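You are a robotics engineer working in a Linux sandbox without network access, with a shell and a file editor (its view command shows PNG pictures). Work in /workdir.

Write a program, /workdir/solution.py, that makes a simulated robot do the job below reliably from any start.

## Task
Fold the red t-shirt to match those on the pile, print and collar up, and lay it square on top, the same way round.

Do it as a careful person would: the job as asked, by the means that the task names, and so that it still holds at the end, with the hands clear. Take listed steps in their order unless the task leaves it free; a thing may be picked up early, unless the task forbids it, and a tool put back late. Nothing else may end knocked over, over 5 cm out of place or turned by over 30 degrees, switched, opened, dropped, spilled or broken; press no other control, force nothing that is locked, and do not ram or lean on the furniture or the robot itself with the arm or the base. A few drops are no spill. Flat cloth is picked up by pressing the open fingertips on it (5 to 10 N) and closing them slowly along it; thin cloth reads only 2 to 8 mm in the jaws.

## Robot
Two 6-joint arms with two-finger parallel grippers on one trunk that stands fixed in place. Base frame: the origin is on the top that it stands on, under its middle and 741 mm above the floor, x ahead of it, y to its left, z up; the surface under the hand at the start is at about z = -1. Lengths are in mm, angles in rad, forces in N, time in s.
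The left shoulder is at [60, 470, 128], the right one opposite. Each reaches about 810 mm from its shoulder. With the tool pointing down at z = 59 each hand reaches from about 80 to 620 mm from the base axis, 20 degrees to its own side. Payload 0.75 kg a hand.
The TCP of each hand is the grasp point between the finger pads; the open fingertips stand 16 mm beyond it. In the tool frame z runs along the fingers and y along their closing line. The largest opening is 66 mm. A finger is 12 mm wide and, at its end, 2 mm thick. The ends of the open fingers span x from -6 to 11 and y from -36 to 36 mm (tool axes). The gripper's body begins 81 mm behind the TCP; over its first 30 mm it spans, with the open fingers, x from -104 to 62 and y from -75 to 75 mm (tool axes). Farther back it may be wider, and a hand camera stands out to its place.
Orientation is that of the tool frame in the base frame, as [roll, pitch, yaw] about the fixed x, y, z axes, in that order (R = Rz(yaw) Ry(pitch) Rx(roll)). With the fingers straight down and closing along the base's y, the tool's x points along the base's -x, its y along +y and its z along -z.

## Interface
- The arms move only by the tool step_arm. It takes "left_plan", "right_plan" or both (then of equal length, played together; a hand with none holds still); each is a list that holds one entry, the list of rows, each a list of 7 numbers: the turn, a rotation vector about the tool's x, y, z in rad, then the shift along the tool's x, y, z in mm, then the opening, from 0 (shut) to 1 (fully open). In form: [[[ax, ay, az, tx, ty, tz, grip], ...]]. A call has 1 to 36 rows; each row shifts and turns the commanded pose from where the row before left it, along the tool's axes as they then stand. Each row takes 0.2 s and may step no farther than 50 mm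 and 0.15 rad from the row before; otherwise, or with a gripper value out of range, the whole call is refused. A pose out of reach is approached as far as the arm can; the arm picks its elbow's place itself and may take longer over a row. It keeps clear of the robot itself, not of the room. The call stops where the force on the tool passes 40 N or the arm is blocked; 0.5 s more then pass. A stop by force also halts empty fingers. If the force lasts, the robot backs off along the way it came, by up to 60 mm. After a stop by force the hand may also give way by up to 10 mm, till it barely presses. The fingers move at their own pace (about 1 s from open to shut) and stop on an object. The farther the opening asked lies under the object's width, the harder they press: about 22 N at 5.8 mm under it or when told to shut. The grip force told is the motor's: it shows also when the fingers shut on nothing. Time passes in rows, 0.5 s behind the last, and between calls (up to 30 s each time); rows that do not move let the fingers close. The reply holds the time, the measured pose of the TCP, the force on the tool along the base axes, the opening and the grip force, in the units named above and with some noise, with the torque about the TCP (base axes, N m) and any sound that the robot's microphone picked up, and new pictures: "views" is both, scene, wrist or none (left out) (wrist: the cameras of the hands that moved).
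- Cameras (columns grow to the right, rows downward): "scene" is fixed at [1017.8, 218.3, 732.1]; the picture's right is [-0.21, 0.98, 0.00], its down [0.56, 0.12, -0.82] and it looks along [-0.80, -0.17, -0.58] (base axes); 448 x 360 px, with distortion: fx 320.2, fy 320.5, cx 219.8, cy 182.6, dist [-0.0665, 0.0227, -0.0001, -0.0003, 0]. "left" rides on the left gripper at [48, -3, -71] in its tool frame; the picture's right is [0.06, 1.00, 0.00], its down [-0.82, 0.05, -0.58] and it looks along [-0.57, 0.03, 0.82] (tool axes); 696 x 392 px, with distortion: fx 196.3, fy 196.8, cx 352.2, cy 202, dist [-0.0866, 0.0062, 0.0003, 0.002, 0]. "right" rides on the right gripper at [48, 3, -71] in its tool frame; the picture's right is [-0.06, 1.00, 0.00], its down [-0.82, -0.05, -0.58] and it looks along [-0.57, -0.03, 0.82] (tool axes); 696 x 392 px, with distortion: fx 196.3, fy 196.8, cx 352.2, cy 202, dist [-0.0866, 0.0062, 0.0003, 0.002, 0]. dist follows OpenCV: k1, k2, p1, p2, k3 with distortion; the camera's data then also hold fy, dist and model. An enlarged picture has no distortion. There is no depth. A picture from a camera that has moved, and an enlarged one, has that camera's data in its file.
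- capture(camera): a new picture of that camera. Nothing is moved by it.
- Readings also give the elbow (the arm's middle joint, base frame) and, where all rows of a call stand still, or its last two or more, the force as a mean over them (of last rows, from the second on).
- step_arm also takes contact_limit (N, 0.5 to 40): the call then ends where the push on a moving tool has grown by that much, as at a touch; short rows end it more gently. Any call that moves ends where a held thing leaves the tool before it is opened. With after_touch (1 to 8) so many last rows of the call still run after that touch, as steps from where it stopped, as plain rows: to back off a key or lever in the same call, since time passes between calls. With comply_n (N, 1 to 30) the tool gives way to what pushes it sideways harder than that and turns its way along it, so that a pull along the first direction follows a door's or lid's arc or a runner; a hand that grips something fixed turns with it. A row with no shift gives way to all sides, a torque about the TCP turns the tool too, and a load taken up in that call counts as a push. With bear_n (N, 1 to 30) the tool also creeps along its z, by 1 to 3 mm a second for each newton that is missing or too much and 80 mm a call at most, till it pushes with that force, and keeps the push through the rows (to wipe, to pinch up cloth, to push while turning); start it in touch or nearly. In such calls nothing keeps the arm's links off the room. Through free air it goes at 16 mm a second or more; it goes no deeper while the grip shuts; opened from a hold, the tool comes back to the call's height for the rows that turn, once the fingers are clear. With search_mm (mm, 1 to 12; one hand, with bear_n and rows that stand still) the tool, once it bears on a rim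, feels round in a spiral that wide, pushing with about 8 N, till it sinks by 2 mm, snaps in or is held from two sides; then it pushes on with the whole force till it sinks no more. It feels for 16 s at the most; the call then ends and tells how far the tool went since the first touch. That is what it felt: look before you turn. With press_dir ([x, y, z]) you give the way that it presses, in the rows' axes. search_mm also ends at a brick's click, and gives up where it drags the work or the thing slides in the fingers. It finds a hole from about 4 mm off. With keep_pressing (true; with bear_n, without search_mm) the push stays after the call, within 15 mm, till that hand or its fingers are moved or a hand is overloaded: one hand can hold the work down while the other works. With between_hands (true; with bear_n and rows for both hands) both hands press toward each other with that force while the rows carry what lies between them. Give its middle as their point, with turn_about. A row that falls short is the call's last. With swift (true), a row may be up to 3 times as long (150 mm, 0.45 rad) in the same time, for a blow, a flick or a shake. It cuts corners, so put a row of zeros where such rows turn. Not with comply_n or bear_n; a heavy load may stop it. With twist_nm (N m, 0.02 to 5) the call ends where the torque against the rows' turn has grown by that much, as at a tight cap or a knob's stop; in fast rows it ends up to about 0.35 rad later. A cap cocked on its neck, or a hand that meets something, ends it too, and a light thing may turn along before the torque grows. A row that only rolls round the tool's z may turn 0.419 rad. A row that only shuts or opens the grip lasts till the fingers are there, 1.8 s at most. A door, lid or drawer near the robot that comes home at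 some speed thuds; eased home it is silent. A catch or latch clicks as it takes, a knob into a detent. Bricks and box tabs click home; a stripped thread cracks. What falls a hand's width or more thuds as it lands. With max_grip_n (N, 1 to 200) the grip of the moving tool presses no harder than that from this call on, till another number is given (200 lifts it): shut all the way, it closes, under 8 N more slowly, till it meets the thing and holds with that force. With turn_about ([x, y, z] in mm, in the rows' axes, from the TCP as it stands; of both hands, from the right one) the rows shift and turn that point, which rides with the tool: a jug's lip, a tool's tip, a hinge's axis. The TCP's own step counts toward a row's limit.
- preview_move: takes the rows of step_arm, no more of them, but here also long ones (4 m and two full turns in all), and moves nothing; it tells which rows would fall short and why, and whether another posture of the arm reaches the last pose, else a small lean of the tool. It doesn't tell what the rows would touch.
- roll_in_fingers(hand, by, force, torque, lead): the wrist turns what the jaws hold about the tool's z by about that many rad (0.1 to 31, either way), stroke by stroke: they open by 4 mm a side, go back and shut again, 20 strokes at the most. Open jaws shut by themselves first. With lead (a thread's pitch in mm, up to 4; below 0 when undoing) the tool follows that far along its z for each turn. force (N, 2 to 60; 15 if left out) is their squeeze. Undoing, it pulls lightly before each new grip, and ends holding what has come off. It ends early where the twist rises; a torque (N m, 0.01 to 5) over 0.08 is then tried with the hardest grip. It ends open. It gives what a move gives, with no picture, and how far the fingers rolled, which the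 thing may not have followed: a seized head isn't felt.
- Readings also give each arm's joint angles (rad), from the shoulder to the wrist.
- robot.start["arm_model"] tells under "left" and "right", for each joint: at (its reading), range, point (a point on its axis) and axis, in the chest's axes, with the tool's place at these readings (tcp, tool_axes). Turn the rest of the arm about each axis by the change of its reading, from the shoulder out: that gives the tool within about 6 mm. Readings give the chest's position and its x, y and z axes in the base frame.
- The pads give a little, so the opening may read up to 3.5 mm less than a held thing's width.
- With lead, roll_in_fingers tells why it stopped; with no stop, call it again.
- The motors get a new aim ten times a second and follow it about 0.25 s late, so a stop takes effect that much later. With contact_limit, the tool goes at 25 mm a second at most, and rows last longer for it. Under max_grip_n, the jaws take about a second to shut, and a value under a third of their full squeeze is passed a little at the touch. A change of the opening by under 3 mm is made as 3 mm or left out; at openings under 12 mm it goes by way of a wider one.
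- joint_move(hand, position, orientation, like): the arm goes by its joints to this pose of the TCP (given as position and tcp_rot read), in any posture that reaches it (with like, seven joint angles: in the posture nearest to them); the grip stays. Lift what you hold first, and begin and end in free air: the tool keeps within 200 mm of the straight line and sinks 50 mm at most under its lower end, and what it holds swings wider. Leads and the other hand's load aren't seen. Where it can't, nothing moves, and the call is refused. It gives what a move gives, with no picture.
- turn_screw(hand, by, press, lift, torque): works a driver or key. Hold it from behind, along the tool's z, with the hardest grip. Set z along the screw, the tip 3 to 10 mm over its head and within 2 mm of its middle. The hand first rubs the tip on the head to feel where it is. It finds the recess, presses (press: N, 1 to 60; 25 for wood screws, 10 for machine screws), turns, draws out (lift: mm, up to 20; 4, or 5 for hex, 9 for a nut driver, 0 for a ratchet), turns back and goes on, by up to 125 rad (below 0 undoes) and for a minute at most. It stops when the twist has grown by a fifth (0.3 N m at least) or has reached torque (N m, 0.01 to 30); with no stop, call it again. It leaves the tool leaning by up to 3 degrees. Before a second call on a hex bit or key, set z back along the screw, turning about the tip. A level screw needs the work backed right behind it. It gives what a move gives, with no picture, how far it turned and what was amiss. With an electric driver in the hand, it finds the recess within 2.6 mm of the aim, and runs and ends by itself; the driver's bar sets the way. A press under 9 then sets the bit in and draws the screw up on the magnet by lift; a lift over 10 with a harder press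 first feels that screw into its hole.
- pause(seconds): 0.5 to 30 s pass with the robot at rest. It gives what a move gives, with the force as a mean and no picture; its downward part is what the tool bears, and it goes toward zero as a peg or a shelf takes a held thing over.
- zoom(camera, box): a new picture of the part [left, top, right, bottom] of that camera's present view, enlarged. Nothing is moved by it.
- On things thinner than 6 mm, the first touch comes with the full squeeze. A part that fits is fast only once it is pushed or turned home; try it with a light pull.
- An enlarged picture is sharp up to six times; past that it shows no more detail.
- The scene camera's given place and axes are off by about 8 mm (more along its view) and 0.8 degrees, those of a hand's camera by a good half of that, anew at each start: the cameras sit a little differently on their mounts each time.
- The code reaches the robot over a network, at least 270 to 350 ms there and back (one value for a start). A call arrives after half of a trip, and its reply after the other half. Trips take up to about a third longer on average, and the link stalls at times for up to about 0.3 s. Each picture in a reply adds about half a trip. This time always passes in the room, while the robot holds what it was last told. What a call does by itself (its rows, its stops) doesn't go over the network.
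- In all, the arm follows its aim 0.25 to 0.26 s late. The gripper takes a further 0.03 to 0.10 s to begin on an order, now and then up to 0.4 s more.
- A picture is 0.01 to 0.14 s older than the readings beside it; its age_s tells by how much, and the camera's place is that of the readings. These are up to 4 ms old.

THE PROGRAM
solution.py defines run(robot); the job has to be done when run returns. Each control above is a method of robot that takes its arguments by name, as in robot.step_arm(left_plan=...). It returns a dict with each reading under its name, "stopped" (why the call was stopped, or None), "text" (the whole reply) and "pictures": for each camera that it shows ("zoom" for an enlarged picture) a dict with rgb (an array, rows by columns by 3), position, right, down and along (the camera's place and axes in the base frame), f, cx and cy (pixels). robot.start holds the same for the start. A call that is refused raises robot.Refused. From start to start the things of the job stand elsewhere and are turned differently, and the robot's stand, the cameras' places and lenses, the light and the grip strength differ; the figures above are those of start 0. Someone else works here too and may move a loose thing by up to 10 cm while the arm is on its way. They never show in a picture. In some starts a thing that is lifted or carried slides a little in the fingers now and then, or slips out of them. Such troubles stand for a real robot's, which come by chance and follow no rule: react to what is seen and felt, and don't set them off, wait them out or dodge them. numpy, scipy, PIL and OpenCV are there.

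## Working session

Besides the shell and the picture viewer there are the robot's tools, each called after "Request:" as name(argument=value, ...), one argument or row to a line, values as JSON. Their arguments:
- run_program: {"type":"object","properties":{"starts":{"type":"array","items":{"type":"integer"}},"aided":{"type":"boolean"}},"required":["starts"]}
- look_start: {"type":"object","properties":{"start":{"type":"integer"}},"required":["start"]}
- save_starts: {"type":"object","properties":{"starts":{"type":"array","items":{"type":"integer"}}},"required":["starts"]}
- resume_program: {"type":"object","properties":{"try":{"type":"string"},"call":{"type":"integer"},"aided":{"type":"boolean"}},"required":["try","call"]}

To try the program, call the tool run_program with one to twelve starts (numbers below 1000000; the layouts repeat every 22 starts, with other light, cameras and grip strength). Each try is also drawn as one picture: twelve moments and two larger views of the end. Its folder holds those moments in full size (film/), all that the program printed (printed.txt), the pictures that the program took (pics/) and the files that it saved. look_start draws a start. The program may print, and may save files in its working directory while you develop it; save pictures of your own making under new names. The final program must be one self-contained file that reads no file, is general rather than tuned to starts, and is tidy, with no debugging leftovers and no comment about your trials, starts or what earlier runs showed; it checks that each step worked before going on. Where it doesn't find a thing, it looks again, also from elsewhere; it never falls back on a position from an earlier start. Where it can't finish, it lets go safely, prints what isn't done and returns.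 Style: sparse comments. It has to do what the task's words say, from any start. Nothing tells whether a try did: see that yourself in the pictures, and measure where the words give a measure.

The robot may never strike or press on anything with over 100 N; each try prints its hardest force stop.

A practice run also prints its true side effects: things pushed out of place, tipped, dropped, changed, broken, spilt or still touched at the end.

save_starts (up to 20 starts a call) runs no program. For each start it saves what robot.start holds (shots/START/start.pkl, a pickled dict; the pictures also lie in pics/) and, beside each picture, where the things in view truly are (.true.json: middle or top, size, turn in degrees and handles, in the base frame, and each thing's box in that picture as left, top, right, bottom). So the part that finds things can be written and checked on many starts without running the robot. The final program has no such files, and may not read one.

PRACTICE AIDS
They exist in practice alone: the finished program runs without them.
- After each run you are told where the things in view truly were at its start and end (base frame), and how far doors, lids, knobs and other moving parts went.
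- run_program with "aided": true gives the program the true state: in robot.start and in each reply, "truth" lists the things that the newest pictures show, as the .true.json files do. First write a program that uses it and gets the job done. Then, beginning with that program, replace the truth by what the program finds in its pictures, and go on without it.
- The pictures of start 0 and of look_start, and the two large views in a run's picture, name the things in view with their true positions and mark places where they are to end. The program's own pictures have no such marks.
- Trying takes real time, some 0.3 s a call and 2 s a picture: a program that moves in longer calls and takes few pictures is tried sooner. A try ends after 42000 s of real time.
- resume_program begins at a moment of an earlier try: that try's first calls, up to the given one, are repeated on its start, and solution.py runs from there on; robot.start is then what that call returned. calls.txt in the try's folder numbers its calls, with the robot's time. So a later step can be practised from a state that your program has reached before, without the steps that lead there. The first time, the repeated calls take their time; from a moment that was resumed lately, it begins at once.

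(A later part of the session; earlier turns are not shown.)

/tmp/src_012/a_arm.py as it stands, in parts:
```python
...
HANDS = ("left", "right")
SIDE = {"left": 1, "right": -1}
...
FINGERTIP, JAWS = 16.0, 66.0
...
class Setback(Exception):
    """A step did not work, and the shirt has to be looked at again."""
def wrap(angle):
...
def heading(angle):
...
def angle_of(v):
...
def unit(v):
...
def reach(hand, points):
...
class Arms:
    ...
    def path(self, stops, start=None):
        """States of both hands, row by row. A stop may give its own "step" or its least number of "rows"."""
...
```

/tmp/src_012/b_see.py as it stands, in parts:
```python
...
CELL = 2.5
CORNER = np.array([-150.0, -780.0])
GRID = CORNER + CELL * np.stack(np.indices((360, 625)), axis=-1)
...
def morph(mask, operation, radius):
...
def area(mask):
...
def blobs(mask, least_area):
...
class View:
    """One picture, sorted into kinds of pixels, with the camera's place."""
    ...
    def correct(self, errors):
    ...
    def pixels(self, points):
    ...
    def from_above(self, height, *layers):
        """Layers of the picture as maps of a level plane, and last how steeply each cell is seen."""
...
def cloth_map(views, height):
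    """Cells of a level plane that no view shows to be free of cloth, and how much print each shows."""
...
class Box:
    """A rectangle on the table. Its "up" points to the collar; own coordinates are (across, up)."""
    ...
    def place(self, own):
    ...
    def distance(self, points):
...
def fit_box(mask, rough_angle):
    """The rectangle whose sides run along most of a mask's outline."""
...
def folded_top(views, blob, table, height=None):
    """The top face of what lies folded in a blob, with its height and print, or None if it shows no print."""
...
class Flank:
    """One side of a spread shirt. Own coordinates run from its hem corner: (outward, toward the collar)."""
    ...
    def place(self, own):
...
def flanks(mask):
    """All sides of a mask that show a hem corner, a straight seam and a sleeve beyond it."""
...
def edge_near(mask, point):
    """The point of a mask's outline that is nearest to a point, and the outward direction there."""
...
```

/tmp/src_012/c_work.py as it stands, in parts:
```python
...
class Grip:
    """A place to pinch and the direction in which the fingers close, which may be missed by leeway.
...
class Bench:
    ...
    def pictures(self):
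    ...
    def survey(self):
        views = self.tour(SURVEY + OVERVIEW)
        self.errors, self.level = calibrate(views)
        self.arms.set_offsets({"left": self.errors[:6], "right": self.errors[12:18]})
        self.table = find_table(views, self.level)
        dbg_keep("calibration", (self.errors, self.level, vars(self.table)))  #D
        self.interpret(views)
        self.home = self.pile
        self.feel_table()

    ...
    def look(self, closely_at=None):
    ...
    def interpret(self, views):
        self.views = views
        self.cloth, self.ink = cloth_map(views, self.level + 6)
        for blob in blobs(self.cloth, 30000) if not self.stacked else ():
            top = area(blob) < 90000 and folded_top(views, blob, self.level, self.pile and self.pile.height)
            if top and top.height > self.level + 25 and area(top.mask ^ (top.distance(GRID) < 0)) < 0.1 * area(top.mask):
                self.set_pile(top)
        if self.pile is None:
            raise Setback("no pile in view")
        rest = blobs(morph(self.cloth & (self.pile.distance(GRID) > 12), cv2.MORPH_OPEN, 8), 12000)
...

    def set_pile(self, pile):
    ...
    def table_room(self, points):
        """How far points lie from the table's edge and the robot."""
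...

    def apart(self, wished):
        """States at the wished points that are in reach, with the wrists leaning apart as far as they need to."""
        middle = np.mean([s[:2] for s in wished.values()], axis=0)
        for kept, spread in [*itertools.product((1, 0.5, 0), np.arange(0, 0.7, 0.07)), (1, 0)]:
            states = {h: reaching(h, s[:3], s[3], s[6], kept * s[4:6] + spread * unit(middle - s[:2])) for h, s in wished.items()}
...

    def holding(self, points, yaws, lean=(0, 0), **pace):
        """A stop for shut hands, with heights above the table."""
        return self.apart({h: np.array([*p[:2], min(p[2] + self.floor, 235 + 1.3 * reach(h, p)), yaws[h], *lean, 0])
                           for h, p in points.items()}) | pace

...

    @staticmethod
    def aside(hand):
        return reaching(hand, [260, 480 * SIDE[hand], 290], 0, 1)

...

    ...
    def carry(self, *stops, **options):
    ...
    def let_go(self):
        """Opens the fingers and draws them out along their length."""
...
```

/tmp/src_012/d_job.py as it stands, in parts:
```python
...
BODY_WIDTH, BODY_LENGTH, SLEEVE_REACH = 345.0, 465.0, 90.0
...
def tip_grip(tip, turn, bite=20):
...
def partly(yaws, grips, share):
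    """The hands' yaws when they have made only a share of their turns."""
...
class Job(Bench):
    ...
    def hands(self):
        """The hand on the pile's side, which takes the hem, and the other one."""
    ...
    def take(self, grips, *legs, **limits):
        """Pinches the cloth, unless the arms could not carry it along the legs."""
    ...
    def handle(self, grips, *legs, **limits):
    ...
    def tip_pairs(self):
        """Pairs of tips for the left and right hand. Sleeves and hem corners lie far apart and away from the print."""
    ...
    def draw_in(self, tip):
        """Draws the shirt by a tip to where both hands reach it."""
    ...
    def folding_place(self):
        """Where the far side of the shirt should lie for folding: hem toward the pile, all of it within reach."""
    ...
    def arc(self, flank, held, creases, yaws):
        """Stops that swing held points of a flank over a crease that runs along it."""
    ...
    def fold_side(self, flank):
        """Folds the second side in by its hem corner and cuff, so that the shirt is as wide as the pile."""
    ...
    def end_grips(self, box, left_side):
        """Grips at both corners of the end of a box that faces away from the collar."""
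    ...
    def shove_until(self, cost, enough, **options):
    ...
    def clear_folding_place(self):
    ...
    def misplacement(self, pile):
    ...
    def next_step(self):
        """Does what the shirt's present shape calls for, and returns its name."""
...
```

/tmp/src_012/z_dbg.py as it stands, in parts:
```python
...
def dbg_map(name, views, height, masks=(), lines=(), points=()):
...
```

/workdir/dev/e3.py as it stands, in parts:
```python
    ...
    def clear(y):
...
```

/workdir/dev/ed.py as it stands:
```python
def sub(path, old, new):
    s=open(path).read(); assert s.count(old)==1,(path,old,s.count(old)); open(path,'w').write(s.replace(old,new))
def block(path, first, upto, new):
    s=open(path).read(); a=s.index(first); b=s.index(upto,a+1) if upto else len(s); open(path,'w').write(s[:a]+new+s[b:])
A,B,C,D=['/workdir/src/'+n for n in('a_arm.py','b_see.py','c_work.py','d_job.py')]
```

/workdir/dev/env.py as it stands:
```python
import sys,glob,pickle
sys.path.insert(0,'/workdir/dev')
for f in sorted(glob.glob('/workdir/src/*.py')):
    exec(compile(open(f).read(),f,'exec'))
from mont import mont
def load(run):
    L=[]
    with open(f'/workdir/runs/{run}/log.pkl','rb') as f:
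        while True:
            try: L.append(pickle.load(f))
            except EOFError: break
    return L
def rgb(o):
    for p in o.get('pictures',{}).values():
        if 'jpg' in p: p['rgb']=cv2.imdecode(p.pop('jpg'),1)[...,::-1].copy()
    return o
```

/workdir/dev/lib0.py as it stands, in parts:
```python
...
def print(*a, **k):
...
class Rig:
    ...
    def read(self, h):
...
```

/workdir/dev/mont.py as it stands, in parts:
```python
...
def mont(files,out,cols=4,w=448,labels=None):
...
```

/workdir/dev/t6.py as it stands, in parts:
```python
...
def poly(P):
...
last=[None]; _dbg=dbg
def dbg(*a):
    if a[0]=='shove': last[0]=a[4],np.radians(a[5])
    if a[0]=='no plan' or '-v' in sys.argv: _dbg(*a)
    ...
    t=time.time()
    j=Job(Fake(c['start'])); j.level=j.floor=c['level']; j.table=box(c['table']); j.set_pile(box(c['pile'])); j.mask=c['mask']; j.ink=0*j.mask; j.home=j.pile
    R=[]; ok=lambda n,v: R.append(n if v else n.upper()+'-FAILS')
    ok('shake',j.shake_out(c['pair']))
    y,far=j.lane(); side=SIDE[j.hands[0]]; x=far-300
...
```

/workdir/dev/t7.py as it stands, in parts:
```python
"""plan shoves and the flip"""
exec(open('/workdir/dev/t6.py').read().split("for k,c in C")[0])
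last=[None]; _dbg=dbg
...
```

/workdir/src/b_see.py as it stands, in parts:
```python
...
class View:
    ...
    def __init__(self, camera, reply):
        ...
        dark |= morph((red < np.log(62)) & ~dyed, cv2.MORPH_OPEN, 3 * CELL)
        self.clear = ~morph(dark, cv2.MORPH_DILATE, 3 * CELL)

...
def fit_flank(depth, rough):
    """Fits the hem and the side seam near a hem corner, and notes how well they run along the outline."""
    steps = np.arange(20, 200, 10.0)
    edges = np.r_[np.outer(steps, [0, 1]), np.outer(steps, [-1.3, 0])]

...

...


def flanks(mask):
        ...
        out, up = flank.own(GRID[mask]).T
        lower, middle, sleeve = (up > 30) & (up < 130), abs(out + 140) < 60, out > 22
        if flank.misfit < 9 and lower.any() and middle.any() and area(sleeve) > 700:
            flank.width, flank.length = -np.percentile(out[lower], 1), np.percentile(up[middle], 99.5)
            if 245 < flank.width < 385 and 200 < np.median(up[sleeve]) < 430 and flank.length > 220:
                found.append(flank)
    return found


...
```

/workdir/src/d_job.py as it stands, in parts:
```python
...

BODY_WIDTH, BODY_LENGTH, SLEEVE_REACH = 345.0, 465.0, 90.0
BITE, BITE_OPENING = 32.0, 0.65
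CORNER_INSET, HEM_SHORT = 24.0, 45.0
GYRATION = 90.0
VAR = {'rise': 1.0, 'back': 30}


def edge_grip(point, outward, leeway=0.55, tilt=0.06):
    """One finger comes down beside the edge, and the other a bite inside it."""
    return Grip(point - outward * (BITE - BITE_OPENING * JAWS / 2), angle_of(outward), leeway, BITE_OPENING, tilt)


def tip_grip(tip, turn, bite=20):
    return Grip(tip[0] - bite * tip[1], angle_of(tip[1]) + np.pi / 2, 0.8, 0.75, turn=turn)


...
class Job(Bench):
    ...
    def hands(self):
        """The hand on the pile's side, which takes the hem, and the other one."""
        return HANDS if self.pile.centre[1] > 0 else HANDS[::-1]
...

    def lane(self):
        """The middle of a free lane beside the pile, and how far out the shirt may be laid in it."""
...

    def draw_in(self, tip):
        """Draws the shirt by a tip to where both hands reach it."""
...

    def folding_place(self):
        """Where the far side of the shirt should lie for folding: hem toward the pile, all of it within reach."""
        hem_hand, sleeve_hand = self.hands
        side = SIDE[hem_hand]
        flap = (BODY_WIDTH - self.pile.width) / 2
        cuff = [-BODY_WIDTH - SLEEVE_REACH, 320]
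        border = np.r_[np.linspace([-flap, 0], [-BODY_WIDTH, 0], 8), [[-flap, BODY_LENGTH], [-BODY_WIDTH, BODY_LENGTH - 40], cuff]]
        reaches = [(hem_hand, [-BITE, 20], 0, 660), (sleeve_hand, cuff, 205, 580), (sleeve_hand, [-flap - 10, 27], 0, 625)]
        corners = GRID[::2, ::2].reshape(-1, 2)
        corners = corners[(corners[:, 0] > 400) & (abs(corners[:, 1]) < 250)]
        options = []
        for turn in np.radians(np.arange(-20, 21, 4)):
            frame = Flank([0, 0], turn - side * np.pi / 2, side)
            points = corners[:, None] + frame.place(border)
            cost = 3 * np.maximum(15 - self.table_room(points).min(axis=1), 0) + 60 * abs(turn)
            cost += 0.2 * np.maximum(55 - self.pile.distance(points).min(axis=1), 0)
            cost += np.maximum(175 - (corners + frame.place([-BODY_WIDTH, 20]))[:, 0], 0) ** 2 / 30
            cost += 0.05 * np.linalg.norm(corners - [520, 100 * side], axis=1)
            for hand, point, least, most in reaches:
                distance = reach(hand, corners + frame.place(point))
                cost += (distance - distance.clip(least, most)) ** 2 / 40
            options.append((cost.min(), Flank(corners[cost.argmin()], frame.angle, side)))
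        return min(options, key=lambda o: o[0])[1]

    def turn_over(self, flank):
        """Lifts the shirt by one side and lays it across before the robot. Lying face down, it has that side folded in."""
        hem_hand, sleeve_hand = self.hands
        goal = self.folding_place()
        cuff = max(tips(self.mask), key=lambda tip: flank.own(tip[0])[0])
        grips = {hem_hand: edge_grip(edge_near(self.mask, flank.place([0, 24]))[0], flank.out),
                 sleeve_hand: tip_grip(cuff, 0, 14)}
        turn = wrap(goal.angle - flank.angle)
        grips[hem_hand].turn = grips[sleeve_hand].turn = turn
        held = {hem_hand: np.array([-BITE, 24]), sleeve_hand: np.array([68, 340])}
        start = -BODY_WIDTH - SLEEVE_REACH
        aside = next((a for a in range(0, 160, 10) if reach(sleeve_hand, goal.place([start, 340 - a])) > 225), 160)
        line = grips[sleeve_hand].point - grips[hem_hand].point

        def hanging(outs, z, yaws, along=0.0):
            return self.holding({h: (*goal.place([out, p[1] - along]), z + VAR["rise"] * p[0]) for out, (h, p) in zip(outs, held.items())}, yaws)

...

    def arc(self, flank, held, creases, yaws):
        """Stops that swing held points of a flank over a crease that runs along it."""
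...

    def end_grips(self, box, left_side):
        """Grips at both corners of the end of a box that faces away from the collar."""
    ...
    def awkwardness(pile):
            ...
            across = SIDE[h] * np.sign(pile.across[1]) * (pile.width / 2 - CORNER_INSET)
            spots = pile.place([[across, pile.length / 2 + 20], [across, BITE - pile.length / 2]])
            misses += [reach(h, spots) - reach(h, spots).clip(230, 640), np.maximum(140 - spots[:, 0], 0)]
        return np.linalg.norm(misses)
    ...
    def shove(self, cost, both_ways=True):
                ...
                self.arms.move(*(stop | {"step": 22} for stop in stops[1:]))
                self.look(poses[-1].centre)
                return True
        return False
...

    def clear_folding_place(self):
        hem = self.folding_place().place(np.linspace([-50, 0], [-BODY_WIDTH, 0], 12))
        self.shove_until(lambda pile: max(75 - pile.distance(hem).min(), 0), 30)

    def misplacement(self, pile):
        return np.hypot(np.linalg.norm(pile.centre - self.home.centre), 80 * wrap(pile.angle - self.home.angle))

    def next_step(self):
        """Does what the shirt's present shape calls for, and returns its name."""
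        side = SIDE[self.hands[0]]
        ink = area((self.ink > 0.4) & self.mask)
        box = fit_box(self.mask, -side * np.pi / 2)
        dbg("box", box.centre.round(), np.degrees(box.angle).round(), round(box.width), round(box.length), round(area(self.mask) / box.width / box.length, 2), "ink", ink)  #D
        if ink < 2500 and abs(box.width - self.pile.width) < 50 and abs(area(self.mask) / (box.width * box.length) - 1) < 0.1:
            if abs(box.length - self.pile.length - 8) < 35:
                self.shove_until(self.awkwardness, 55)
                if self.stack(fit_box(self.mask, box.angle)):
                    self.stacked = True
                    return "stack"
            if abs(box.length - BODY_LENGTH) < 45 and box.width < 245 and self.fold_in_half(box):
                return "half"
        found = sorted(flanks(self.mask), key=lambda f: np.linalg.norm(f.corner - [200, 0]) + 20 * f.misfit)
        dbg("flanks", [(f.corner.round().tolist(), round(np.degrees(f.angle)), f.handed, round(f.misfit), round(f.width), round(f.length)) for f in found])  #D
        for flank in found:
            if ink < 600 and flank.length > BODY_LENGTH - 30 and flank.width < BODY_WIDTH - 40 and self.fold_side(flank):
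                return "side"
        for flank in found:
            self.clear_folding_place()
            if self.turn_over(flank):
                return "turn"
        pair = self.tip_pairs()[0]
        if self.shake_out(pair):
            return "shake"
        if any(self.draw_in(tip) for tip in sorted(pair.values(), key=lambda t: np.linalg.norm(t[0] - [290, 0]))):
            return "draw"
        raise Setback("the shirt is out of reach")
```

```bash
cd /workdir && cat > /tmp/v.py <<'E'
exec(open('/workdir/dev/env.py').read())
ims=[]
for r in ('012_start113','010_start123','012_start121'):
    L=load(os.path.basename(r))
    cal=[l for l in L if l[1]=='calibration'][0]
    errors,level,_=cal[2]
    views=[View(c,rgb(l[3])).correct(errors) for l in L if 0<l[0]<=cal[0] and l[1]=='step_arm' for c in l[3]['pictures']]
    cloth,ink=cloth_map(views,level+6)
    top=folded_top(views,blobs(cloth,15000)[0],level)
    T=[t for t in L[0][3]['truth'] if 'fold' in t['name']]
    bx=[Box(t['centre'][:2],np.radians(t['yaw']+90),215,244) for t in T if t['centre'][2]>15]
    im=dbg_map('',views,top.height,[top.mask],[top]+bx)
    c=((top.centre-CORNER)/CELL*2).astype(int); ims.append(im[c[0]-140:c[0]+140,c[1]-160:c[1]+160])
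    if r=='012_start113':
        miss=(top.distance(GRID)<-3)&~top.mask
        sc=[((v.from_above(top.height-6,~v.cloth&v.clear)[0]>.5)&miss).sum()*(v.from_above(30,v.cloth)[1][miss].mean()>.4) for v in views]
        for i in np.argsort(sc)[::-1][:3]:
            v=views[i]; p=v.data['rgb'][...,::-1].copy(); cv2.polylines(p,cv2.findContours(v.cloth.astype(np.uint8),cv2.RETR_LIST,cv2.CHAIN_APPROX_NONE)[0],True,(0,255,0))
            u,w=[int(a.ravel()[0]) for a in v.pixels(np.r_[top.centre,30][None])]; ims.append(np.pad(p,((200,200),(200,200),(0,0)))[w+60:w+340,u+40:u+360]); print(i,v.camera,sc[i])
mont(ims,'/workdir/pics/a.png',3,480)
E
python3 /tmp/v.py
```

```text
7 left 333
13 left 151
18 right 55
```

View /workdir/pics/a.png

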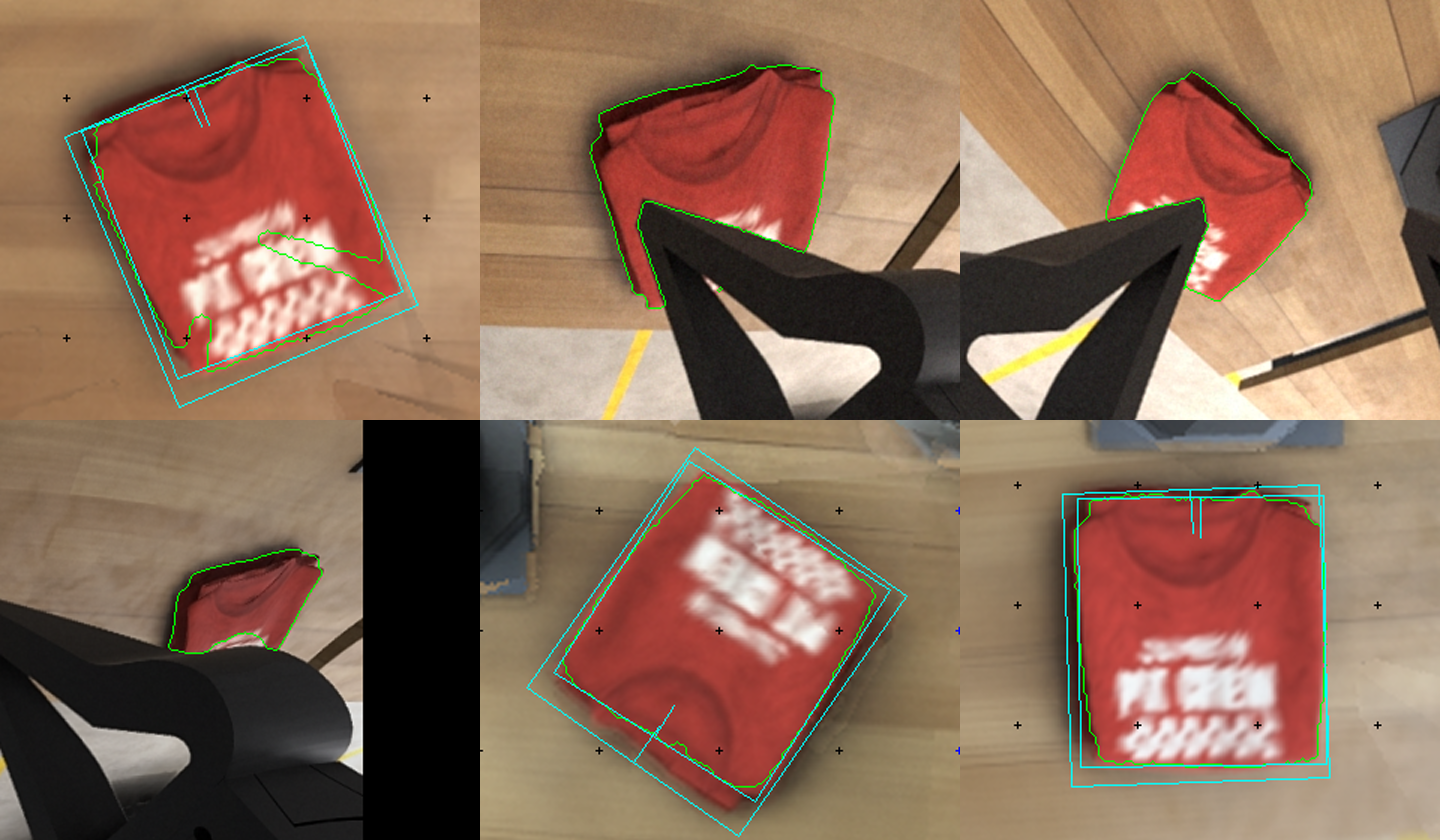

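```bash
cd /workdir && cat > /tmp/e.py <<'E'
exec(open('/workdir/dev/ed.py').read())
sub(B,"""        self.clear = ~morph(dark, cv2.MORPH_DILATE, 3 * CELL)""",
"""        self.clear = ~ndimage.binary_fill_holes(morph(dark, cv2.MORPH_DILATE, 3 * CELL))""")
sub(B,"""    steps = np.arange(20, 200, 10.0)
    edges = np.r_[np.outer(steps, [0, 1]), np.outer(steps, [-1.3, 0])]""",
"""    edges = np.r_[np.linspace([0, 15], [0, 110], 16), np.linspace([-20, 0], [-235, 0], 16)]""")
sub(B,"(up > 30) & (up < 130)","(up > 20) & (up < 90)")
sub(B,"if 245 < flank.width < 385 and 200 < np.median(up[sleeve]) < 430","if 245 < flank.width < 385 and 120 < np.median(up[sleeve]) < 430")
block(C,"        for blob in blobs(self.cloth, 30000) if not","        if self.pile is None:",'''        tops = [folded_top(views, blob, self.level, self.pile and self.pile.height)
                for blob in blobs(self.cloth, 30000) if area(blob) < 90000 and not self.stacked]
        tops = [t for t in tops if t and t.height > self.level + 25 and area(t.mask ^ (t.distance(GRID) < 0)) < 0.14 * area(t.mask)
                and (self.pile is None or np.linalg.norm(t.centre - self.pile.centre) < 170)]
        if tops:
            self.set_pile(tops[0])
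''')
sub(C,"def apart(self, wished):","def apart(self, wished, least=0.0):")
sub(C,"np.arange(0, 0.7, 0.07)), (1, 0)]:","least + np.arange(0, 0.7, 0.07)), (1, 0)]:")
sub(C,"def holding(self, points, yaws, lean=(0, 0), **pace):","def holding(self, points, yaws, lean=(0, 0), spread=0.0, **pace):")
sub(C,"for h, p in points.items()}) | pace","for h, p in points.items()}, spread) | pace")

block(D,"BODY_WIDTH, BODY","def tip_grip",'''BODY_WIDTH, BODY_LENGTH, SLEEVE_REACH = 345.0, 465.0, 90.0
SHOULDER_TIP, SHOULDER_SLOPE = 394.0, 0.64
BITE, CORNER_INSET = 32.0, 24.0
GYRATION = 90.0
VAR = {'tilt': 1.35, 'wide': 425, 'edge': -5, 'collar_bite': 38, 'side_bite': 26, 'extra': 16}


def edge_grip(point, outward, bite=BITE, leeway=0.55):
    """One finger comes down beside the edge, and the other a bite inside it."""
    return Grip(point - outward * (bite - 11) / 2, angle_of(outward), leeway, (bite + 11) / JAWS, 0.06)


''')
sub(D,'''"""The hand on the pile's side, which takes the hem, and the other one."""''','''"""The hand on the pile's side, and the other one."""''')
block(D,"    def lane(self):","    def draw_in(",'''    def find_place(self, angles, handed, resting, border, reaches):
        """The frame that keeps resting points on the table, a border off the pile and (hand, point, least, most) in reach."""
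        origins = GRID[::3, ::3].reshape(-1, 2)
        origins = origins[(origins[:, 0] > 60) & (abs(origins[:, 1]) < 480)]
        options = []
        for angle in angles:
            frame = Flank([0, 0], angle, handed)
            cost = 3 * np.maximum(15 - self.table_room(origins[:, None] + frame.place(resting)).min(axis=1), 0)
            cost += 0.4 * np.maximum(40 - self.pile.distance(origins[:, None] + frame.place(border)).min(axis=1), 0)
            for hand, point, least, most in reaches:
                points = origins + frame.place(point)
                distance = reach(hand, points)
                cost += ((distance - distance.clip(least, most)) ** 2 + np.maximum(140 - np.linalg.norm(points, axis=1), 0) ** 2) / 40
                cost += 0.03 * abs(distance - distance.clip(least + 60, most - 80))
            options.append(Flank(origins[cost.argmin()], angle, handed))
            options[-1].cost = cost.min() + 15 * abs(angle - np.mean(angles))
        return min(options, key=lambda frame: frame.cost)

    def lane(self, length, span, sleeves, grips):
        """A place to lay the shirt out, away from the robot, so that the hands get at the next (hand, point) grips."""
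        inner, outer = self.hands
        reaches = [(h, [way * span / 2, up], least, most) for h, way in ((inner, 1), (outer, -1))
                   for up, least, most in ((-20, 170, 680), (length - BITE, 230, 715))]
        border = [*np.linspace([BODY_WIDTH / 2, 0], [BODY_WIDTH / 2, length], 6), [BODY_WIDTH / 2 + 70, sleeves]]
        return self.find_place(-SIDE[inner] * np.radians(np.arange(-15, 56, 5)), SIDE[inner],
                               [p for _, p in grips] + [[0, length]], border, reaches + [(h, p, 245, 630) for h, p in grips])

    def across(self, lane, up, z, span, yaws, tilt=0.0):
        """A stop with the hands across a lane. Tilt lowers the one on the pile's side."""
        return self.holding({h: (*lane.place([half * np.cos(tilt), up]), z - half * np.sin(tilt))
                             for h, half in zip(self.hands, (span / 2, -span / 2))}, yaws, spread=0.65 * abs(tilt))

    def shake_out(self, pair):
        """Lifts the shirt by two tips, holds one above the other so that it unrolls, and lays it down."""
        lane = self.lane(335, VAR['wide'], 310, list(zip(self.hands, ([150, 0], [-150, 0]))))
        grips = {h: tip_grip(tip, wrap(lane.angle + SIDE[h] * np.pi / 2 - angle_of(tip[1]))) for h, tip in pair.items()}
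        span = np.linalg.norm(grips["left"].point - grips["right"].point)
        wide = max(span, VAR['wide'])

        def lift(yaws):
            return [self.across(lane, 150, 200, span, yaws), self.across(lane, 150, 340, wide - 20, yaws, 0.7),
                    self.across(lane, 150, 400, wide - 15, yaws, VAR['tilt']), {"rows": 2},
                    self.across(lane, 150, 440, wide - 10, yaws, 0.7), self.across(lane, 100, 450, wide, yaws)]

        def lay(yaws):
            return [self.across(lane, up, z, wide, yaws) for up, z in ((-20, 400), (-20, 330), (300, 50), (315, 30), (290, 12))]

        dbg("shake_out", lane.corner, np.degrees(lane.angle).round(), round(lane.cost))  #D
        return self.handle(grips, lift, lay, dearest=1.5)

    def spread_out(self, flank):
        """Hangs the shirt up by its hem, so that the shoulders fall open, and lays it out, pleated where room is short."""
        inner, outer = self.hands
        span = min(flank.width, BODY_WIDTH + 5) - 2 * CORNER_INSET
        lanes = {length: self.lane(length, span, 130, [(h, [way * 160, up]) for h, up in ((inner, 85), (outer, length - 15)) for way in (1, -1)])
                 for length in (330, 360, 390, BODY_LENGTH)}
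        length, lane = min(lanes.items(), key=lambda item: item[1].cost - 0.25 * item[0])
        corners = sorted((edge_near(self.mask, flank.place([out, 0]))[0] for out in (-CORNER_INSET, CORNER_INSET - flank.width)),
                         key=lambda p: p @ heading(lane.angle - np.pi / 2))
        grips = {h: edge_grip(p, -flank.up) for h, p in zip(HANDS, corners)}
        grips["left"].turn = grips["right"].turn = turn = wrap(lane.angle + np.pi / 2 - angle_of(corners[0] - corners[1]))
        hang, pleat = BODY_LENGTH - BITE + 10, (BODY_LENGTH - length) / 2

        def lift(yaws):
            start = np.mean(corners, axis=0) + 100 * flank.up
            return [self.across(Flank(start + share * (lane.corner - start), lane.angle - (1 - share) * turn, lane.handed),
                                0, z, span, partly(yaws, grips, share)) for share, z in ((0, 250), (0.3, 440), (0.7, 490), (1, 480))]

        def lay(yaws):
            ahead = length - 80
            return [self.across(lane, up, z, span, yaws) for up, z in (
                (-20, hang), (ahead, hang - ahead), (ahead - pleat, hang - ahead - pleat), (length - BITE, 15))]

        dbg("spread_out", lane.corner, np.degrees(lane.angle).round(), length, round(lane.cost), round(span))  #D
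        return self.handle(grips, lift, lay)

''')
block(D,"    def folding_place(self):","    def arc(",'''    def folding_place(self):
        """Where the far side of the shirt should lie for folding: collar toward the pile, all of it within reach."""
        sleeve_hand, hem_hand = self.hands
        side = SIDE[sleeve_hand]
        crease = (self.pile.width - BODY_WIDTH) / 2
        resting = [[crease - 35, 0], [crease, BODY_LENGTH - 30], [20 - BODY_WIDTH, 20], [-BODY_WIDTH - SLEEVE_REACH, 320]]
        reaches = [(hem_hand, [10 - BODY_WIDTH, CORNER_INSET], 235, 600), (sleeve_hand, [-BODY_WIDTH - 55, 300], 0, 620),
                   (sleeve_hand, [-20, 370], 0, 680), (hem_hand, [crease - 15, BODY_LENGTH - 40], 0, 635)]
        return self.find_place(side * np.radians(np.arange(74, 115, 4)), -side, resting, self.collar_line(), reaches)

    @staticmethod
    def collar_line():
        return np.linspace([-70, BODY_LENGTH], [70 - BODY_WIDTH, BODY_LENGTH], 8)

    def turn_over(self, flank):
        """Lifts the shirt by a shoulder and a hem corner, lays it face down before the robot and folds that side in."""
        sleeve_hand, hem_hand = self.hands
        goal = self.folding_place()
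        out, up = flank.own(GRID[self.mask]).T
        upward = unit(np.array([SHOULDER_SLOPE, 1]))
        shoulder = flank.place([VAR['edge'], up[abs(out - VAR['edge']) < 3].max()])
        grips = {hem_hand: edge_grip(edge_near(self.mask, flank.place([0, CORNER_INSET]))[0], flank.out),
                 sleeve_hand: edge_grip(shoulder, flank.place(upward) - flank.corner, 28)}
        grips["left"].turn = grips["right"].turn = turn = wrap(goal.angle - flank.angle)
        held = {hem_hand: np.array([-BITE, CORNER_INSET]),
                sleeve_hand: [VAR['edge'], SHOULDER_TIP - SHOULDER_SLOPE * VAR['edge']] - 28 * upward}
        start = 15 - BODY_WIDTH - SLEEVE_REACH

        def hanging(out, z, yaws, **pace):
            return self.holding({h: (*goal.place([min(out, p[0]), p[1]]), max(z + p[0], 28)) for h, p in held.items()}, yaws, **pace)

        def turning(share, z, yaws):
            middle = (1 - share) * (shoulder + grips[hem_hand].point - 200 * flank.out) / 2 + share * goal.place([-260, 200])
            frame = Flank(middle, flank.angle + share * turn, goal.handed)
            return self.holding({h: (*frame.place([0, p[1] - 200]), z + p[0]) for h, p in held.items()}, partly(yaws, grips, share))

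        def lift(yaws):
            return [turning(share, z, yaws) for share, z in ((0, 220), (0.25, 380), (0.5, 470), (0.75, 480), (1, 480))]

        def lay(yaws):
            return [hanging(start, 450, yaws), hanging(-100, 110, yaws), hanging(50, 0, yaws, step=35)]

        def fold(yaws):
            return self.arc(goal, held, dict.fromkeys(HANDS, (self.strip_width - BODY_WIDTH) / 2), yaws)

        dbg("turn_over", goal.corner, np.degrees(goal.angle).round(), round(goal.cost), flank.own(shoulder).round())  #D
        return self.handle(grips, lift, lay, fold)

''')
sub(D,"""        hem_hand, sleeve_hand = self.hands
        out, up = flank.own(GRID[self.mask]).T
        cuff =""","""        sleeve_hand, hem_hand = self.hands
        out, up = flank.own(GRID[self.mask]).T
        cuff =""")
block(D,"    def end_grips(",'''    @staticmethod
    def awkwardness''','''    def sides_at(self, box, up):
        """Where the shirt's two sides lie across a box."""
        own = box.own(GRID[self.mask])
        return np.percentile(own[abs(own[:, 1] - up) < 8, 0], [0.5, 99.5])

    def fold_in_half(self, strip):
        """Lifts the shoulders, which draws the hem within reach, and lays them on it."""
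        own = strip.own(GRID[self.mask])
        collar, hem = np.percentile(own[:, 1], 99.8), -strip.length / 2
        near_first = sorted(self.sides_at(strip, collar - 65) + [17, -17], key=lambda a: a * strip.across[0])
        corners = {h: np.array([a, own[abs(own[:, 0] - a) < 4, 1].max()]) for h, a in zip(self.hands, near_first)}
        grips = {h: edge_grip(strip.place(p), strip.up, VAR['collar_bite'], 0.3) for h, p in corners.items()}
        length = self.pile.length + VAR['extra']
        jut = 2 * length + 15 - (collar - hem)
        fold_edge = np.linspace([-strip.width / 2, collar - length], [strip.width / 2, collar - length], 7)
        draw = next((d for d in range(0, 260, 5) if self.pile.distance(strip.place(fold_edge + [0, d])).min() < 50
                     or max(reach(h, strip.place([p[0], hem + d])) for h, p in corners.items()) < 615), 260)

        def at(neck, z, yaws, lean=0.0):
            """A stop for the neck's place along the strip, were it to lie level."""
            return self.holding({h: (*strip.place([p[0], neck + collar - p[1] + VAR['collar_bite']]), z) for h, p in corners.items()},
                                yaws, lean * strip.up, step=32)

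        def lift(yaws):
            return [self.holding({h: (*strip.place(p + [0, draw - VAR['collar_bite'] - 75]), 150) for h, p in corners.items()}, yaws, step=32)]

        def lay(yaws, end=hem + draw):
            return [at(end - jut + back, z, yaws, lean) for back, z, lean in ((175, 175, 0), (75, 120, 0.1), (20, 60, 0.2), (0, 32, 0.3))]

        dbg("fold_in_half", strip.centre.round(), round(strip.width), round(strip.length), collar, corners, draw, jut)  #D
        if not self.take(grips, lift, lay):
            return False
        self.carry(*lift(self.yaws), views="both")
        seen = strip.own(GRID[cloth_map(self.pictures(), self.level + 8)[0]])
        seen = seen[(abs(seen[:, 0]) < strip.width / 2) & (abs(seen[:, 1] - hem - draw) < 90), 1]
        end = np.percentile(seen, 4) if len(seen) > 500 else hem + draw
        dbg("hem end", hem + draw, end)  #D
        dbg_map("drawn", self.pictures(), self.level + 8, [cloth_map(self.pictures(), self.level + 8)[0]], [strip.place([[-120, end], [120, end]])])  #D
        self.carry(*lay(self.yaws, end))
        self.let_go()
        return True

    def stack(self, packet):
        """Lifts the folded shirt by both sides of its open end, and lays it on the pile fold first."""
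        pile = self.pile
        up = packet.length / 2 - 58
        sides = dict(zip(HANDS, sorted(self.sides_at(packet, up), key=lambda a: -a * pile.across[1])))
        grips = {h: edge_grip(packet.place([a, up]), np.sign(a) * packet.across, VAR['side_bite']) for h, a in sides.items()}
        grips["left"].turn = grips["right"].turn = turn = wrap(pile.angle - packet.angle)
        held = {h: a - np.sign(a) * (VAR['side_bite'] - 6) for h, a in sides.items()}
        top, hang = pile.height - self.level + 5, up + packet.length / 2

        def turning(share, yaws):
            frame = Box((1 - share) * packet.place([0, up - 0.6 * hang]) + share * pile.place([0, up - hang]), packet.angle + share * turn)
            return self.holding({h: (*frame.place([a, 0]), top + hang + 45) for h, a in held.items()}, partly(yaws, grips, share), step=30)

        def lift(yaws):
            return [turning(share, yaws) for share in np.linspace(0, 1, 5)]

        def lay(yaws):
            return [self.holding({h: (*pile.place([a, up - back]), top + z) for h, a in held.items()}, yaws, lean * pile.up, step=28)
                    for back, z, lean in [*np.linspace((hang, hang + 15, 0), (25, 55, 0.4), 4), (0, 18, 0.3)]]

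        dbg("stack", packet.centre, packet.angle, packet.width, packet.length, turn, sides)  #D
        return self.handle(grips, lift, lay)

''')
sub(D,"""            spots = pile.place([[across, pile.length / 2 + 20], [across, BITE - pile.length / 2]])
            misses += [reach(h, spots) - reach(h, spots).clip(230, 640), np.maximum(140 - spots[:, 0], 0)]""",
"""            spots = pile.place([[across, pile.length / 2 - 55], [across, -pile.length / 2]])
            misses += [reach(h, spots) - reach(h, spots).clip(230, [620, 680]), np.maximum(140 - spots[:, 0], 0)]""")
sub(D,"""                self.look(poses[-1].centre)
""","""                self.pile.centre, lost = poses[-1].centre, self.pile
                self.look(poses[-1].centre)
                if self.pile is lost:
                    raise Setback("the pile is not where it was pushed")
""")
sub(C,"        self.home = self.pile\n","        self.home = Box(self.pile.centre, self.pile.angle)\n")
block(D,"    def clear_folding_place","    def misplacement",'''    def clear_folding_place(self):
        collar = self.folding_place().place(self.collar_line())
        self.shove_until(lambda pile: max(60 - pile.distance(collar).min(), 0), 40)

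''')
block(D,"    def next_step",None,'''    def next_step(self):
        """Does what the shirt's present shape calls for, and returns its name."""
        side = SIDE[self.hands[0]]
        ink = area((self.ink > 0.4) & self.mask)
        box = fit_box(self.mask, side * np.pi / 2)
        dbg("box", box.centre.round(), np.degrees(box.angle).round(), round(box.width), round(box.length), round(area(self.mask) / box.width / box.length, 2), "ink", ink)  #D
        if abs(box.width - self.pile.width) < 50 and abs(area(self.mask) / (box.width * box.length) - 1) < 0.1:
            if ink > 2500 and abs(box.length - self.pile.length) < 45:
                self.shove_until(self.awkwardness, 55)
                if self.stack(fit_box(self.mask, box.angle + np.pi)):
                    self.stacked = True
                    return "stack"
            if ink < 600 and abs(box.length - BODY_LENGTH) < 45 and box.width < 245 and self.fold_in_half(box):
                return "half"
        found = sorted(flanks(self.mask), key=lambda f: f.misfit)
        dbg("flanks", [(f.corner.round().tolist(), round(np.degrees(f.angle)), f.handed, round(f.misfit), round(f.width), round(f.length), round(f.yoke)) for f in found])  #D
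        for flank in found:
            if ink < 600 and flank.length > BODY_LENGTH - 30 and flank.width < BODY_WIDTH - 40 and self.fold_side(flank):
                return "side"
        for flank in found:
            if flank.yoke > 85 and flank.handed == (side if ink > 1500 else -side):
                self.clear_folding_place()
                if self.turn_over(flank):
                    return "turn"
        for flank in found:
            if self.spread_out(flank):
                return "spread"
        pair = self.tip_pairs()[0]
        if self.shake_out(pair):
            return "shake"
        if any(self.draw_in(tip) for tip in sorted(pair.values(), key=lambda t: np.linalg.norm(t[0] - [290, 0]))):
            return "draw"
        raise Setback("the shirt is out of reach")
''')
sub(B,"""np.percentile(up[middle], 99.5)
""","""np.percentile(up[middle], 99.5)
            flank.yoke = flank.length - np.median(up[sleeve])
""")
block('/workdir/dev/t6.py',"    ok('shake'",None,'''    side=SIDE[j.hands[0]]; LANES.clear()
    ok('shake',j.shake_out(c['pair']))
    l=LANES[0]; l=Flank(l[1],np.radians(l[2]),side)
    j.mask=poly(l.place([(-172,0),(172,0),(172,215),(245,300),(225,320),(-225,320),(-245,300),(-172,215)]))
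    ok('spread',any(j.spread_out(f) for f in flanks(j.mask)))
    l=LANES[-1]; n=l[3]; l=Flank(l[1],np.radians(l[2]),side)
    H=np.array([(62,0),(260,127),(210,207),(172,175),(172,n)]); m=poly(l.place(np.r_[H,H[::-1]*[-1,1]]))
    for name,hd in (('turnUP',side),('turnDOWN',-side)):
        j.mask=m; F=[f for f in flanks(m) if f.handed==hd and f.yoke>85]
        j.clear_folding_place(); ok(name,F and j.turn_over(F[0]))
    g=j.folding_place()
    j.mask=poly(g.place([[-75,0],[-75,442],[-110,465],[-235,465],[-435,338],[-383,258],[-345,290],[-345,0]]))
    ok('side',j.fold_side(max(flanks(j.mask),key=lambda f:f.length)))
    j.mask=poly(g.place([[-70,0],[-70,440],[-110,465],[-235,465],[-275,440],[-275,0]]))
    ok('half',j.fold_in_half(fit_box(j.mask,side*np.pi/2)))
    e=LANES[-1][-2]-30
    j.mask=poly(g.place([[-70,e],[-70,e+232],[-275,e+232],[-275,e]]))
    j.shove_until(j.awkwardness,55)
    ok('stack',j.stack(fit_box(j.mask,-side*np.pi/2)))
    j.mask=j.mask&False
    j.shove_until(j.misplacement,25,both_ways=False)
    print('#####',k,j.home.centre.round(),*[(l[1].round().astype(int).tolist(),*map(int,l[2:5 if l[0][1]=='p' else 4])) for l in LANES[:3]],e+30,*R,round(j.misplacement(j.pile)),j.arms.reply['t'],round(time.time()-t),flush=True)
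''')
sub('/workdir/dev/t6.py',"def dbg(*a):\n","LANES=[]\ndef dbg(*a):\n    if a[0] in('shake_out','spread_out','turn_over','fold_in_half'): LANES.append(a)\n")
E
python3 /tmp/e.py && python3 -c "
import pickle;print(list(pickle.load(open('/workdir/dev/cache.pkl','rb'))))" && python3 dev/t6.py 14 121 119 2>&1 | cut -c1-330
```

```text
['110', '111', '113', '114', '116', '117', '119', '121', '122', '123', '128', '129', '14', '16', '5', '61']
no plan 8480 
   [-1.2 -0.7] the left hand cannot reach [418. -94. 597.] 
   [-1.2  1.4] the left hand cannot reach [418. -94. 597.] 
   [-1.5 -0.7] the left hand cannot reach [418. -94. 597.] 
   [-1.5  1.4] the left hand cannot reach [418. -94. 597.]
no plan 0
##### 119 [ 208. -217.] ([292, -188], 20, 0) ([68, 0], 30, 465, 51) ([608, 322], -106, 11) 260 SHAKE-FAILS spread turnUP turnDOWN SIDE-FAILS half push push push stack push 12 139.8 10
no plan 0
##### 121 [300. 245.] ([90, 0], -20, 0) ([68, 0], -25, 465, 29) ([608, -322], 106, 10) 260 shake spread turnUP turnDOWN SIDE-FAILS half push push stack push 8 147.5 9
no plan 11944 
   [0.6 0.6] the left hand cannot reach [203. 369. 462.] 
   [-2.5  0.9] the left hand cannot reach [203. 369. 462.] 
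   [0.1 0.6] the left hand cannot reach [203. 369. 462.] 
   [-2.3  0.3] the left hand cannot reach [203. 369. 462.]
no plan 11842 
   [0.6 0.6] the left hand cannot reach [203. 369. 462.] 
   [-2.5  0.9] the left hand cannot reach [203. 369. 462.] 
   [0.4 0.9] the left hand cannot reach [203. 369. 462.] 
   [-2.3  0.4] the left hand cannot reach [203. 369. 462.]
no plan 0
no plan 0
no plan 0
no plan 0
##### 14 [225. 198.] ([98, -98], -25, 8) ([82, 285], -55, 465, 59) ([82, 285], -55, 465, 59) 135 shake SPREAD-FAILS TURNUP-FAILS TURNDOWN-FAILS SIDE-FAILS HALF-FAILS stack 0 50.1 35
```

```bash
cd /workdir && cat > /tmp/e.py <<'E'
exec(open('/workdir/dev/ed.py').read())
sub(D,"cost += 0.4 * np.maximum(40 - self.pile.distance(origins[:, None] + frame.place(border)).min(axis=1), 0)",
"cost += np.maximum(45 - self.pile.distance(origins[:, None] + frame.place(border)).min(axis=1), 0) ** 2 / 100")
sub(D,"""        border = [*np.linspace([BODY_WIDTH / 2, 0], [BODY_WIDTH / 2, length], 6), [BODY_WIDTH / 2 + 70, sleeves]]
""","""        border = [*itertools.product((-BODY_WIDTH / 2, 0, BODY_WIDTH / 2), np.linspace(30, length, 5)), (BODY_WIDTH / 2 + 70, sleeves)]
""")
sub(D,"[p for _, p in grips] + [[0, length]]","[p for _, p in grips] + [[-60, 0], [60, 0], [0, 0], [0, length - 30]]")
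sub(D,"""            return [self.across(lane, 150, 200, span, yaws), self.across(lane, 150, 340, wide - 20, yaws, 0.7),
                    self.across(lane, 150, 400, wide - 15, yaws, VAR['tilt']), {"rows": 2},
                    self.across(lane, 150, 440, wide - 10, yaws, 0.7), self.across(lane, 100, 450, wide, yaws)]""",
"""            aloft = Flank([320, -210 * lane.handed], 0, lane.handed)
            return [self.across(aloft, 0, 200, span, yaws), self.across(aloft, 0, 340, wide - 20, yaws, 0.7),
                    self.across(aloft, 0, 400, wide - 15, yaws, VAR['tilt']), {"rows": 2},
                    self.across(aloft, 0, 440, wide - 10, yaws, 0.7), self.across(lane, 100, 450, wide, yaws)]""")
sub('/workdir/dev/t6.py',"j.home=j.pile","j.home=Box(j.pile.centre,j.pile.angle)")
E
python3 /tmp/e.py && python3 dev/t6.py 14 121 -v 2>&1 | cut -c1-330
```

```text
shake_out [90.  0.] -20.0 0
plan 0.12 0 [] {'left': [305.68, 23.32, -4.89, 1.86, 0.0, 0.0, 0.75], 'right': [415.62, -125.08, -4.89, 2.89, -0.0, 0.0, 0.75]}
spread_out [75.  -7.5] -25.0 465.0 36 296
plan 0.12 0 [] {'left': [150.66, 133.87, -4.89, 1.22, 0.06, -0.02, 0.65], 'right': [48.2, -143.57, -4.89, 1.22, 0.06, -0.02, 0.65]}
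turn_over [ 607.5 -322.5] 106.0 10 [ -5. 399.]
plan 1.42 1 ['the right hand cannot reach [ 197. -415.  413.]'] {'right': [406.91, -341.03, -4.89, -0.44, 0.03, 0.05, 0.65], 'left': [72.28, -186.35, -4.89, 1.18, -0.1, -0.39, 0.59]}
turn_over [ 607.5 -322.5] 106.0 10 [ -5. 397.]
plan 1.57 0 [] {'right': [545.4, -47.69, -4.89, -0.18, 0.58, -0.17, 0.65], 'left': [214.68, 110.66, -4.89, 0.56, 0.03, -0.05, 0.59]}
fold_side {'right': array([-0.47945012, 25.45821015]), 'left': array([103.29345268, 330.02927571])} {'right': np.float64(-215.65751494325244), 'left': np.float64(-28.467615023537775)}
no plan 0
fold_in_half [ 378. -146.] 207 468 232.67663064928755 {'left': array([-84.76130919, 220.05339279]), 'right': array([ 86.15052684, 219.20819218])} 260 26.336838023062455
plan 2.01 0 [] {'left': [239.24, 28.95, -4.89, -2.86, 0.21, -0.0, 0.74], 'right': [403.76, 75.25, -4.89, 0.54, 0.37, 0.15, 0.74]}
hem end 26.121831971126312 26.121831971126312
shove {'left': array([335.45772302, 560.77581653,   5.10972423,   1.56326188,  -0.00263703,  -0.34999007,   1.        ])} 349 72 [300. 245.] 185.0
shove {'left': array([413.13495194, 288.23834283,   5.10972423,   0.08726646,  -0.34866814,  -0.03050451,   1.        ])} 72 27 [201. 210.] 196.0
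stack [346.25 -37.5 ] -1.2915436464758039 208.19833290729542 234.2971554743809 -1.5707963267948966 {'left': np.float64(102.678516165016), 'right': np.float64(-102.91031875359894)}
plan 0.88 0 [] {'left': [271.06, -120.59, -4.89, -1.29, 0.14, -0.27, 0.56], 'right': [454.27, -68.06, -4.89, 1.85, -0.06, -0.02, 0.56]}
shove {'left': array([105.82136526, 119.36883989,   5.10972423,  -2.86233997,   0.19225234,   0.05512747,   1.        ])} 273 98 [342. 398.] 236.0
shove {'left': array([232.08248804, 331.64858441,   5.10972423,  -2.16420827,   0.19571752,   0.29016315,   1.        ])} 98 81 [361. 421.] 225.0
shove {'left': array([388.99788772, 297.29365069,   5.10972423,  -0.78539816,  -0.24748737,   0.24748737,   1.        ])} 81 31 [331. 472.] 196.0
shove {'left': array([353.34561816, 590.00156224,   5.10972423,   1.85004901,   0.09647307,  -0.33644159,   1.        ])} 31 20 [334. 457.] 190.0
##### 121 [322. 454.] ([90, 0], -20, 0) ([75, -8], -25, 465, 36) ([608, -322], 106, 10) 260 shake spread turnUP turnDOWN SIDE-FAILS half push push stack push push push push 19 170.2 13
shake_out [ 75. -90.] -20.0 7
plan 0.33 0 [] {'left': [194.48, -89.49, -7.59, 1.53, 0.0, 0.0, 0.75], 'right': [322.88, -221.11, -7.59, 2.95, -0.0, 0.0, 0.75]}
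spread_out [ 75. -15.] -35.0 390 79 296
plan 0.12 0 [] {'left': [135.66, 43.87, -7.59, 1.22, 0.06, -0.02, 0.65], 'right': [33.2, -233.57, -7.59, 1.22, 0.06, -0.02, 0.65]}
turn_over [ 585.  -367.5] 98.0 48 [ -5. 323.]
no plan 1144 
   [-1.4  0.2] stop 1 ['left hit'] {'left': [72.7, -93.1, 192.3, 1.0, 0.0, -0.2], 'right': [358.8, -293.9, 180.4, -0.6, 0.0, 0.0]} 
   [2.  0.2] stop 1 ['left hit'] {'left': [72.7, -93.1, 192.3, 1.0, 0.0, -0.2], 'right': [358.8, -293.9, 180.4, 2.8, 0.0, -0.0]} 
   [ 1.7 -2.7] the right hand cannot reach [ 166. -402.  398.] 
   [ 1.4 -3. ] the right hand cannot reach [ 166. -402.  398.]
turn_over [ 585.  -367.5] 98.0 48 [ -5. 323.]
no plan 0
fold_side {'right': array([-0.59975415, 24.97801668]), 'left': array([103.75824604, 328.85462977])} {'right': np.float64(-217.2770616090682), 'left': np.float64(-28.18809295941773)}
no plan 0
fold_in_half [ 382. -161.] 207 466 232.15183491422852 {'left': array([-85.01066562, 220.02355328]), 'right': array([ 85.24497808, 219.68895592])} 190 32.08028702083021
no plan 0
stack [ 375.00660281 -118.74907204] -1.4311699866353502 206.8565441965698 234.7847815917633 -2.250867455709698 {'left': np.float64(101.99747570556355), 'right': np.float64(-102.2651266478582)}
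plan 1.32 0 [] {'left': [289.69, -190.71, -7.59, 1.71, 0.14, -0.59, 0.56], 'right': [477.12, -164.37, -7.59, 1.71, -0.06, -0.01, 0.56]}
##### 14 [225. 198.] ([75, -90], -20, 7) ([75, -15], -35, 390, 79) ([585, -368], 98, 48) 190 shake spread TURNUP-FAILS TURNDOWN-FAILS SIDE-FAILS HALF-FAILS stack 0 59.7 15
```

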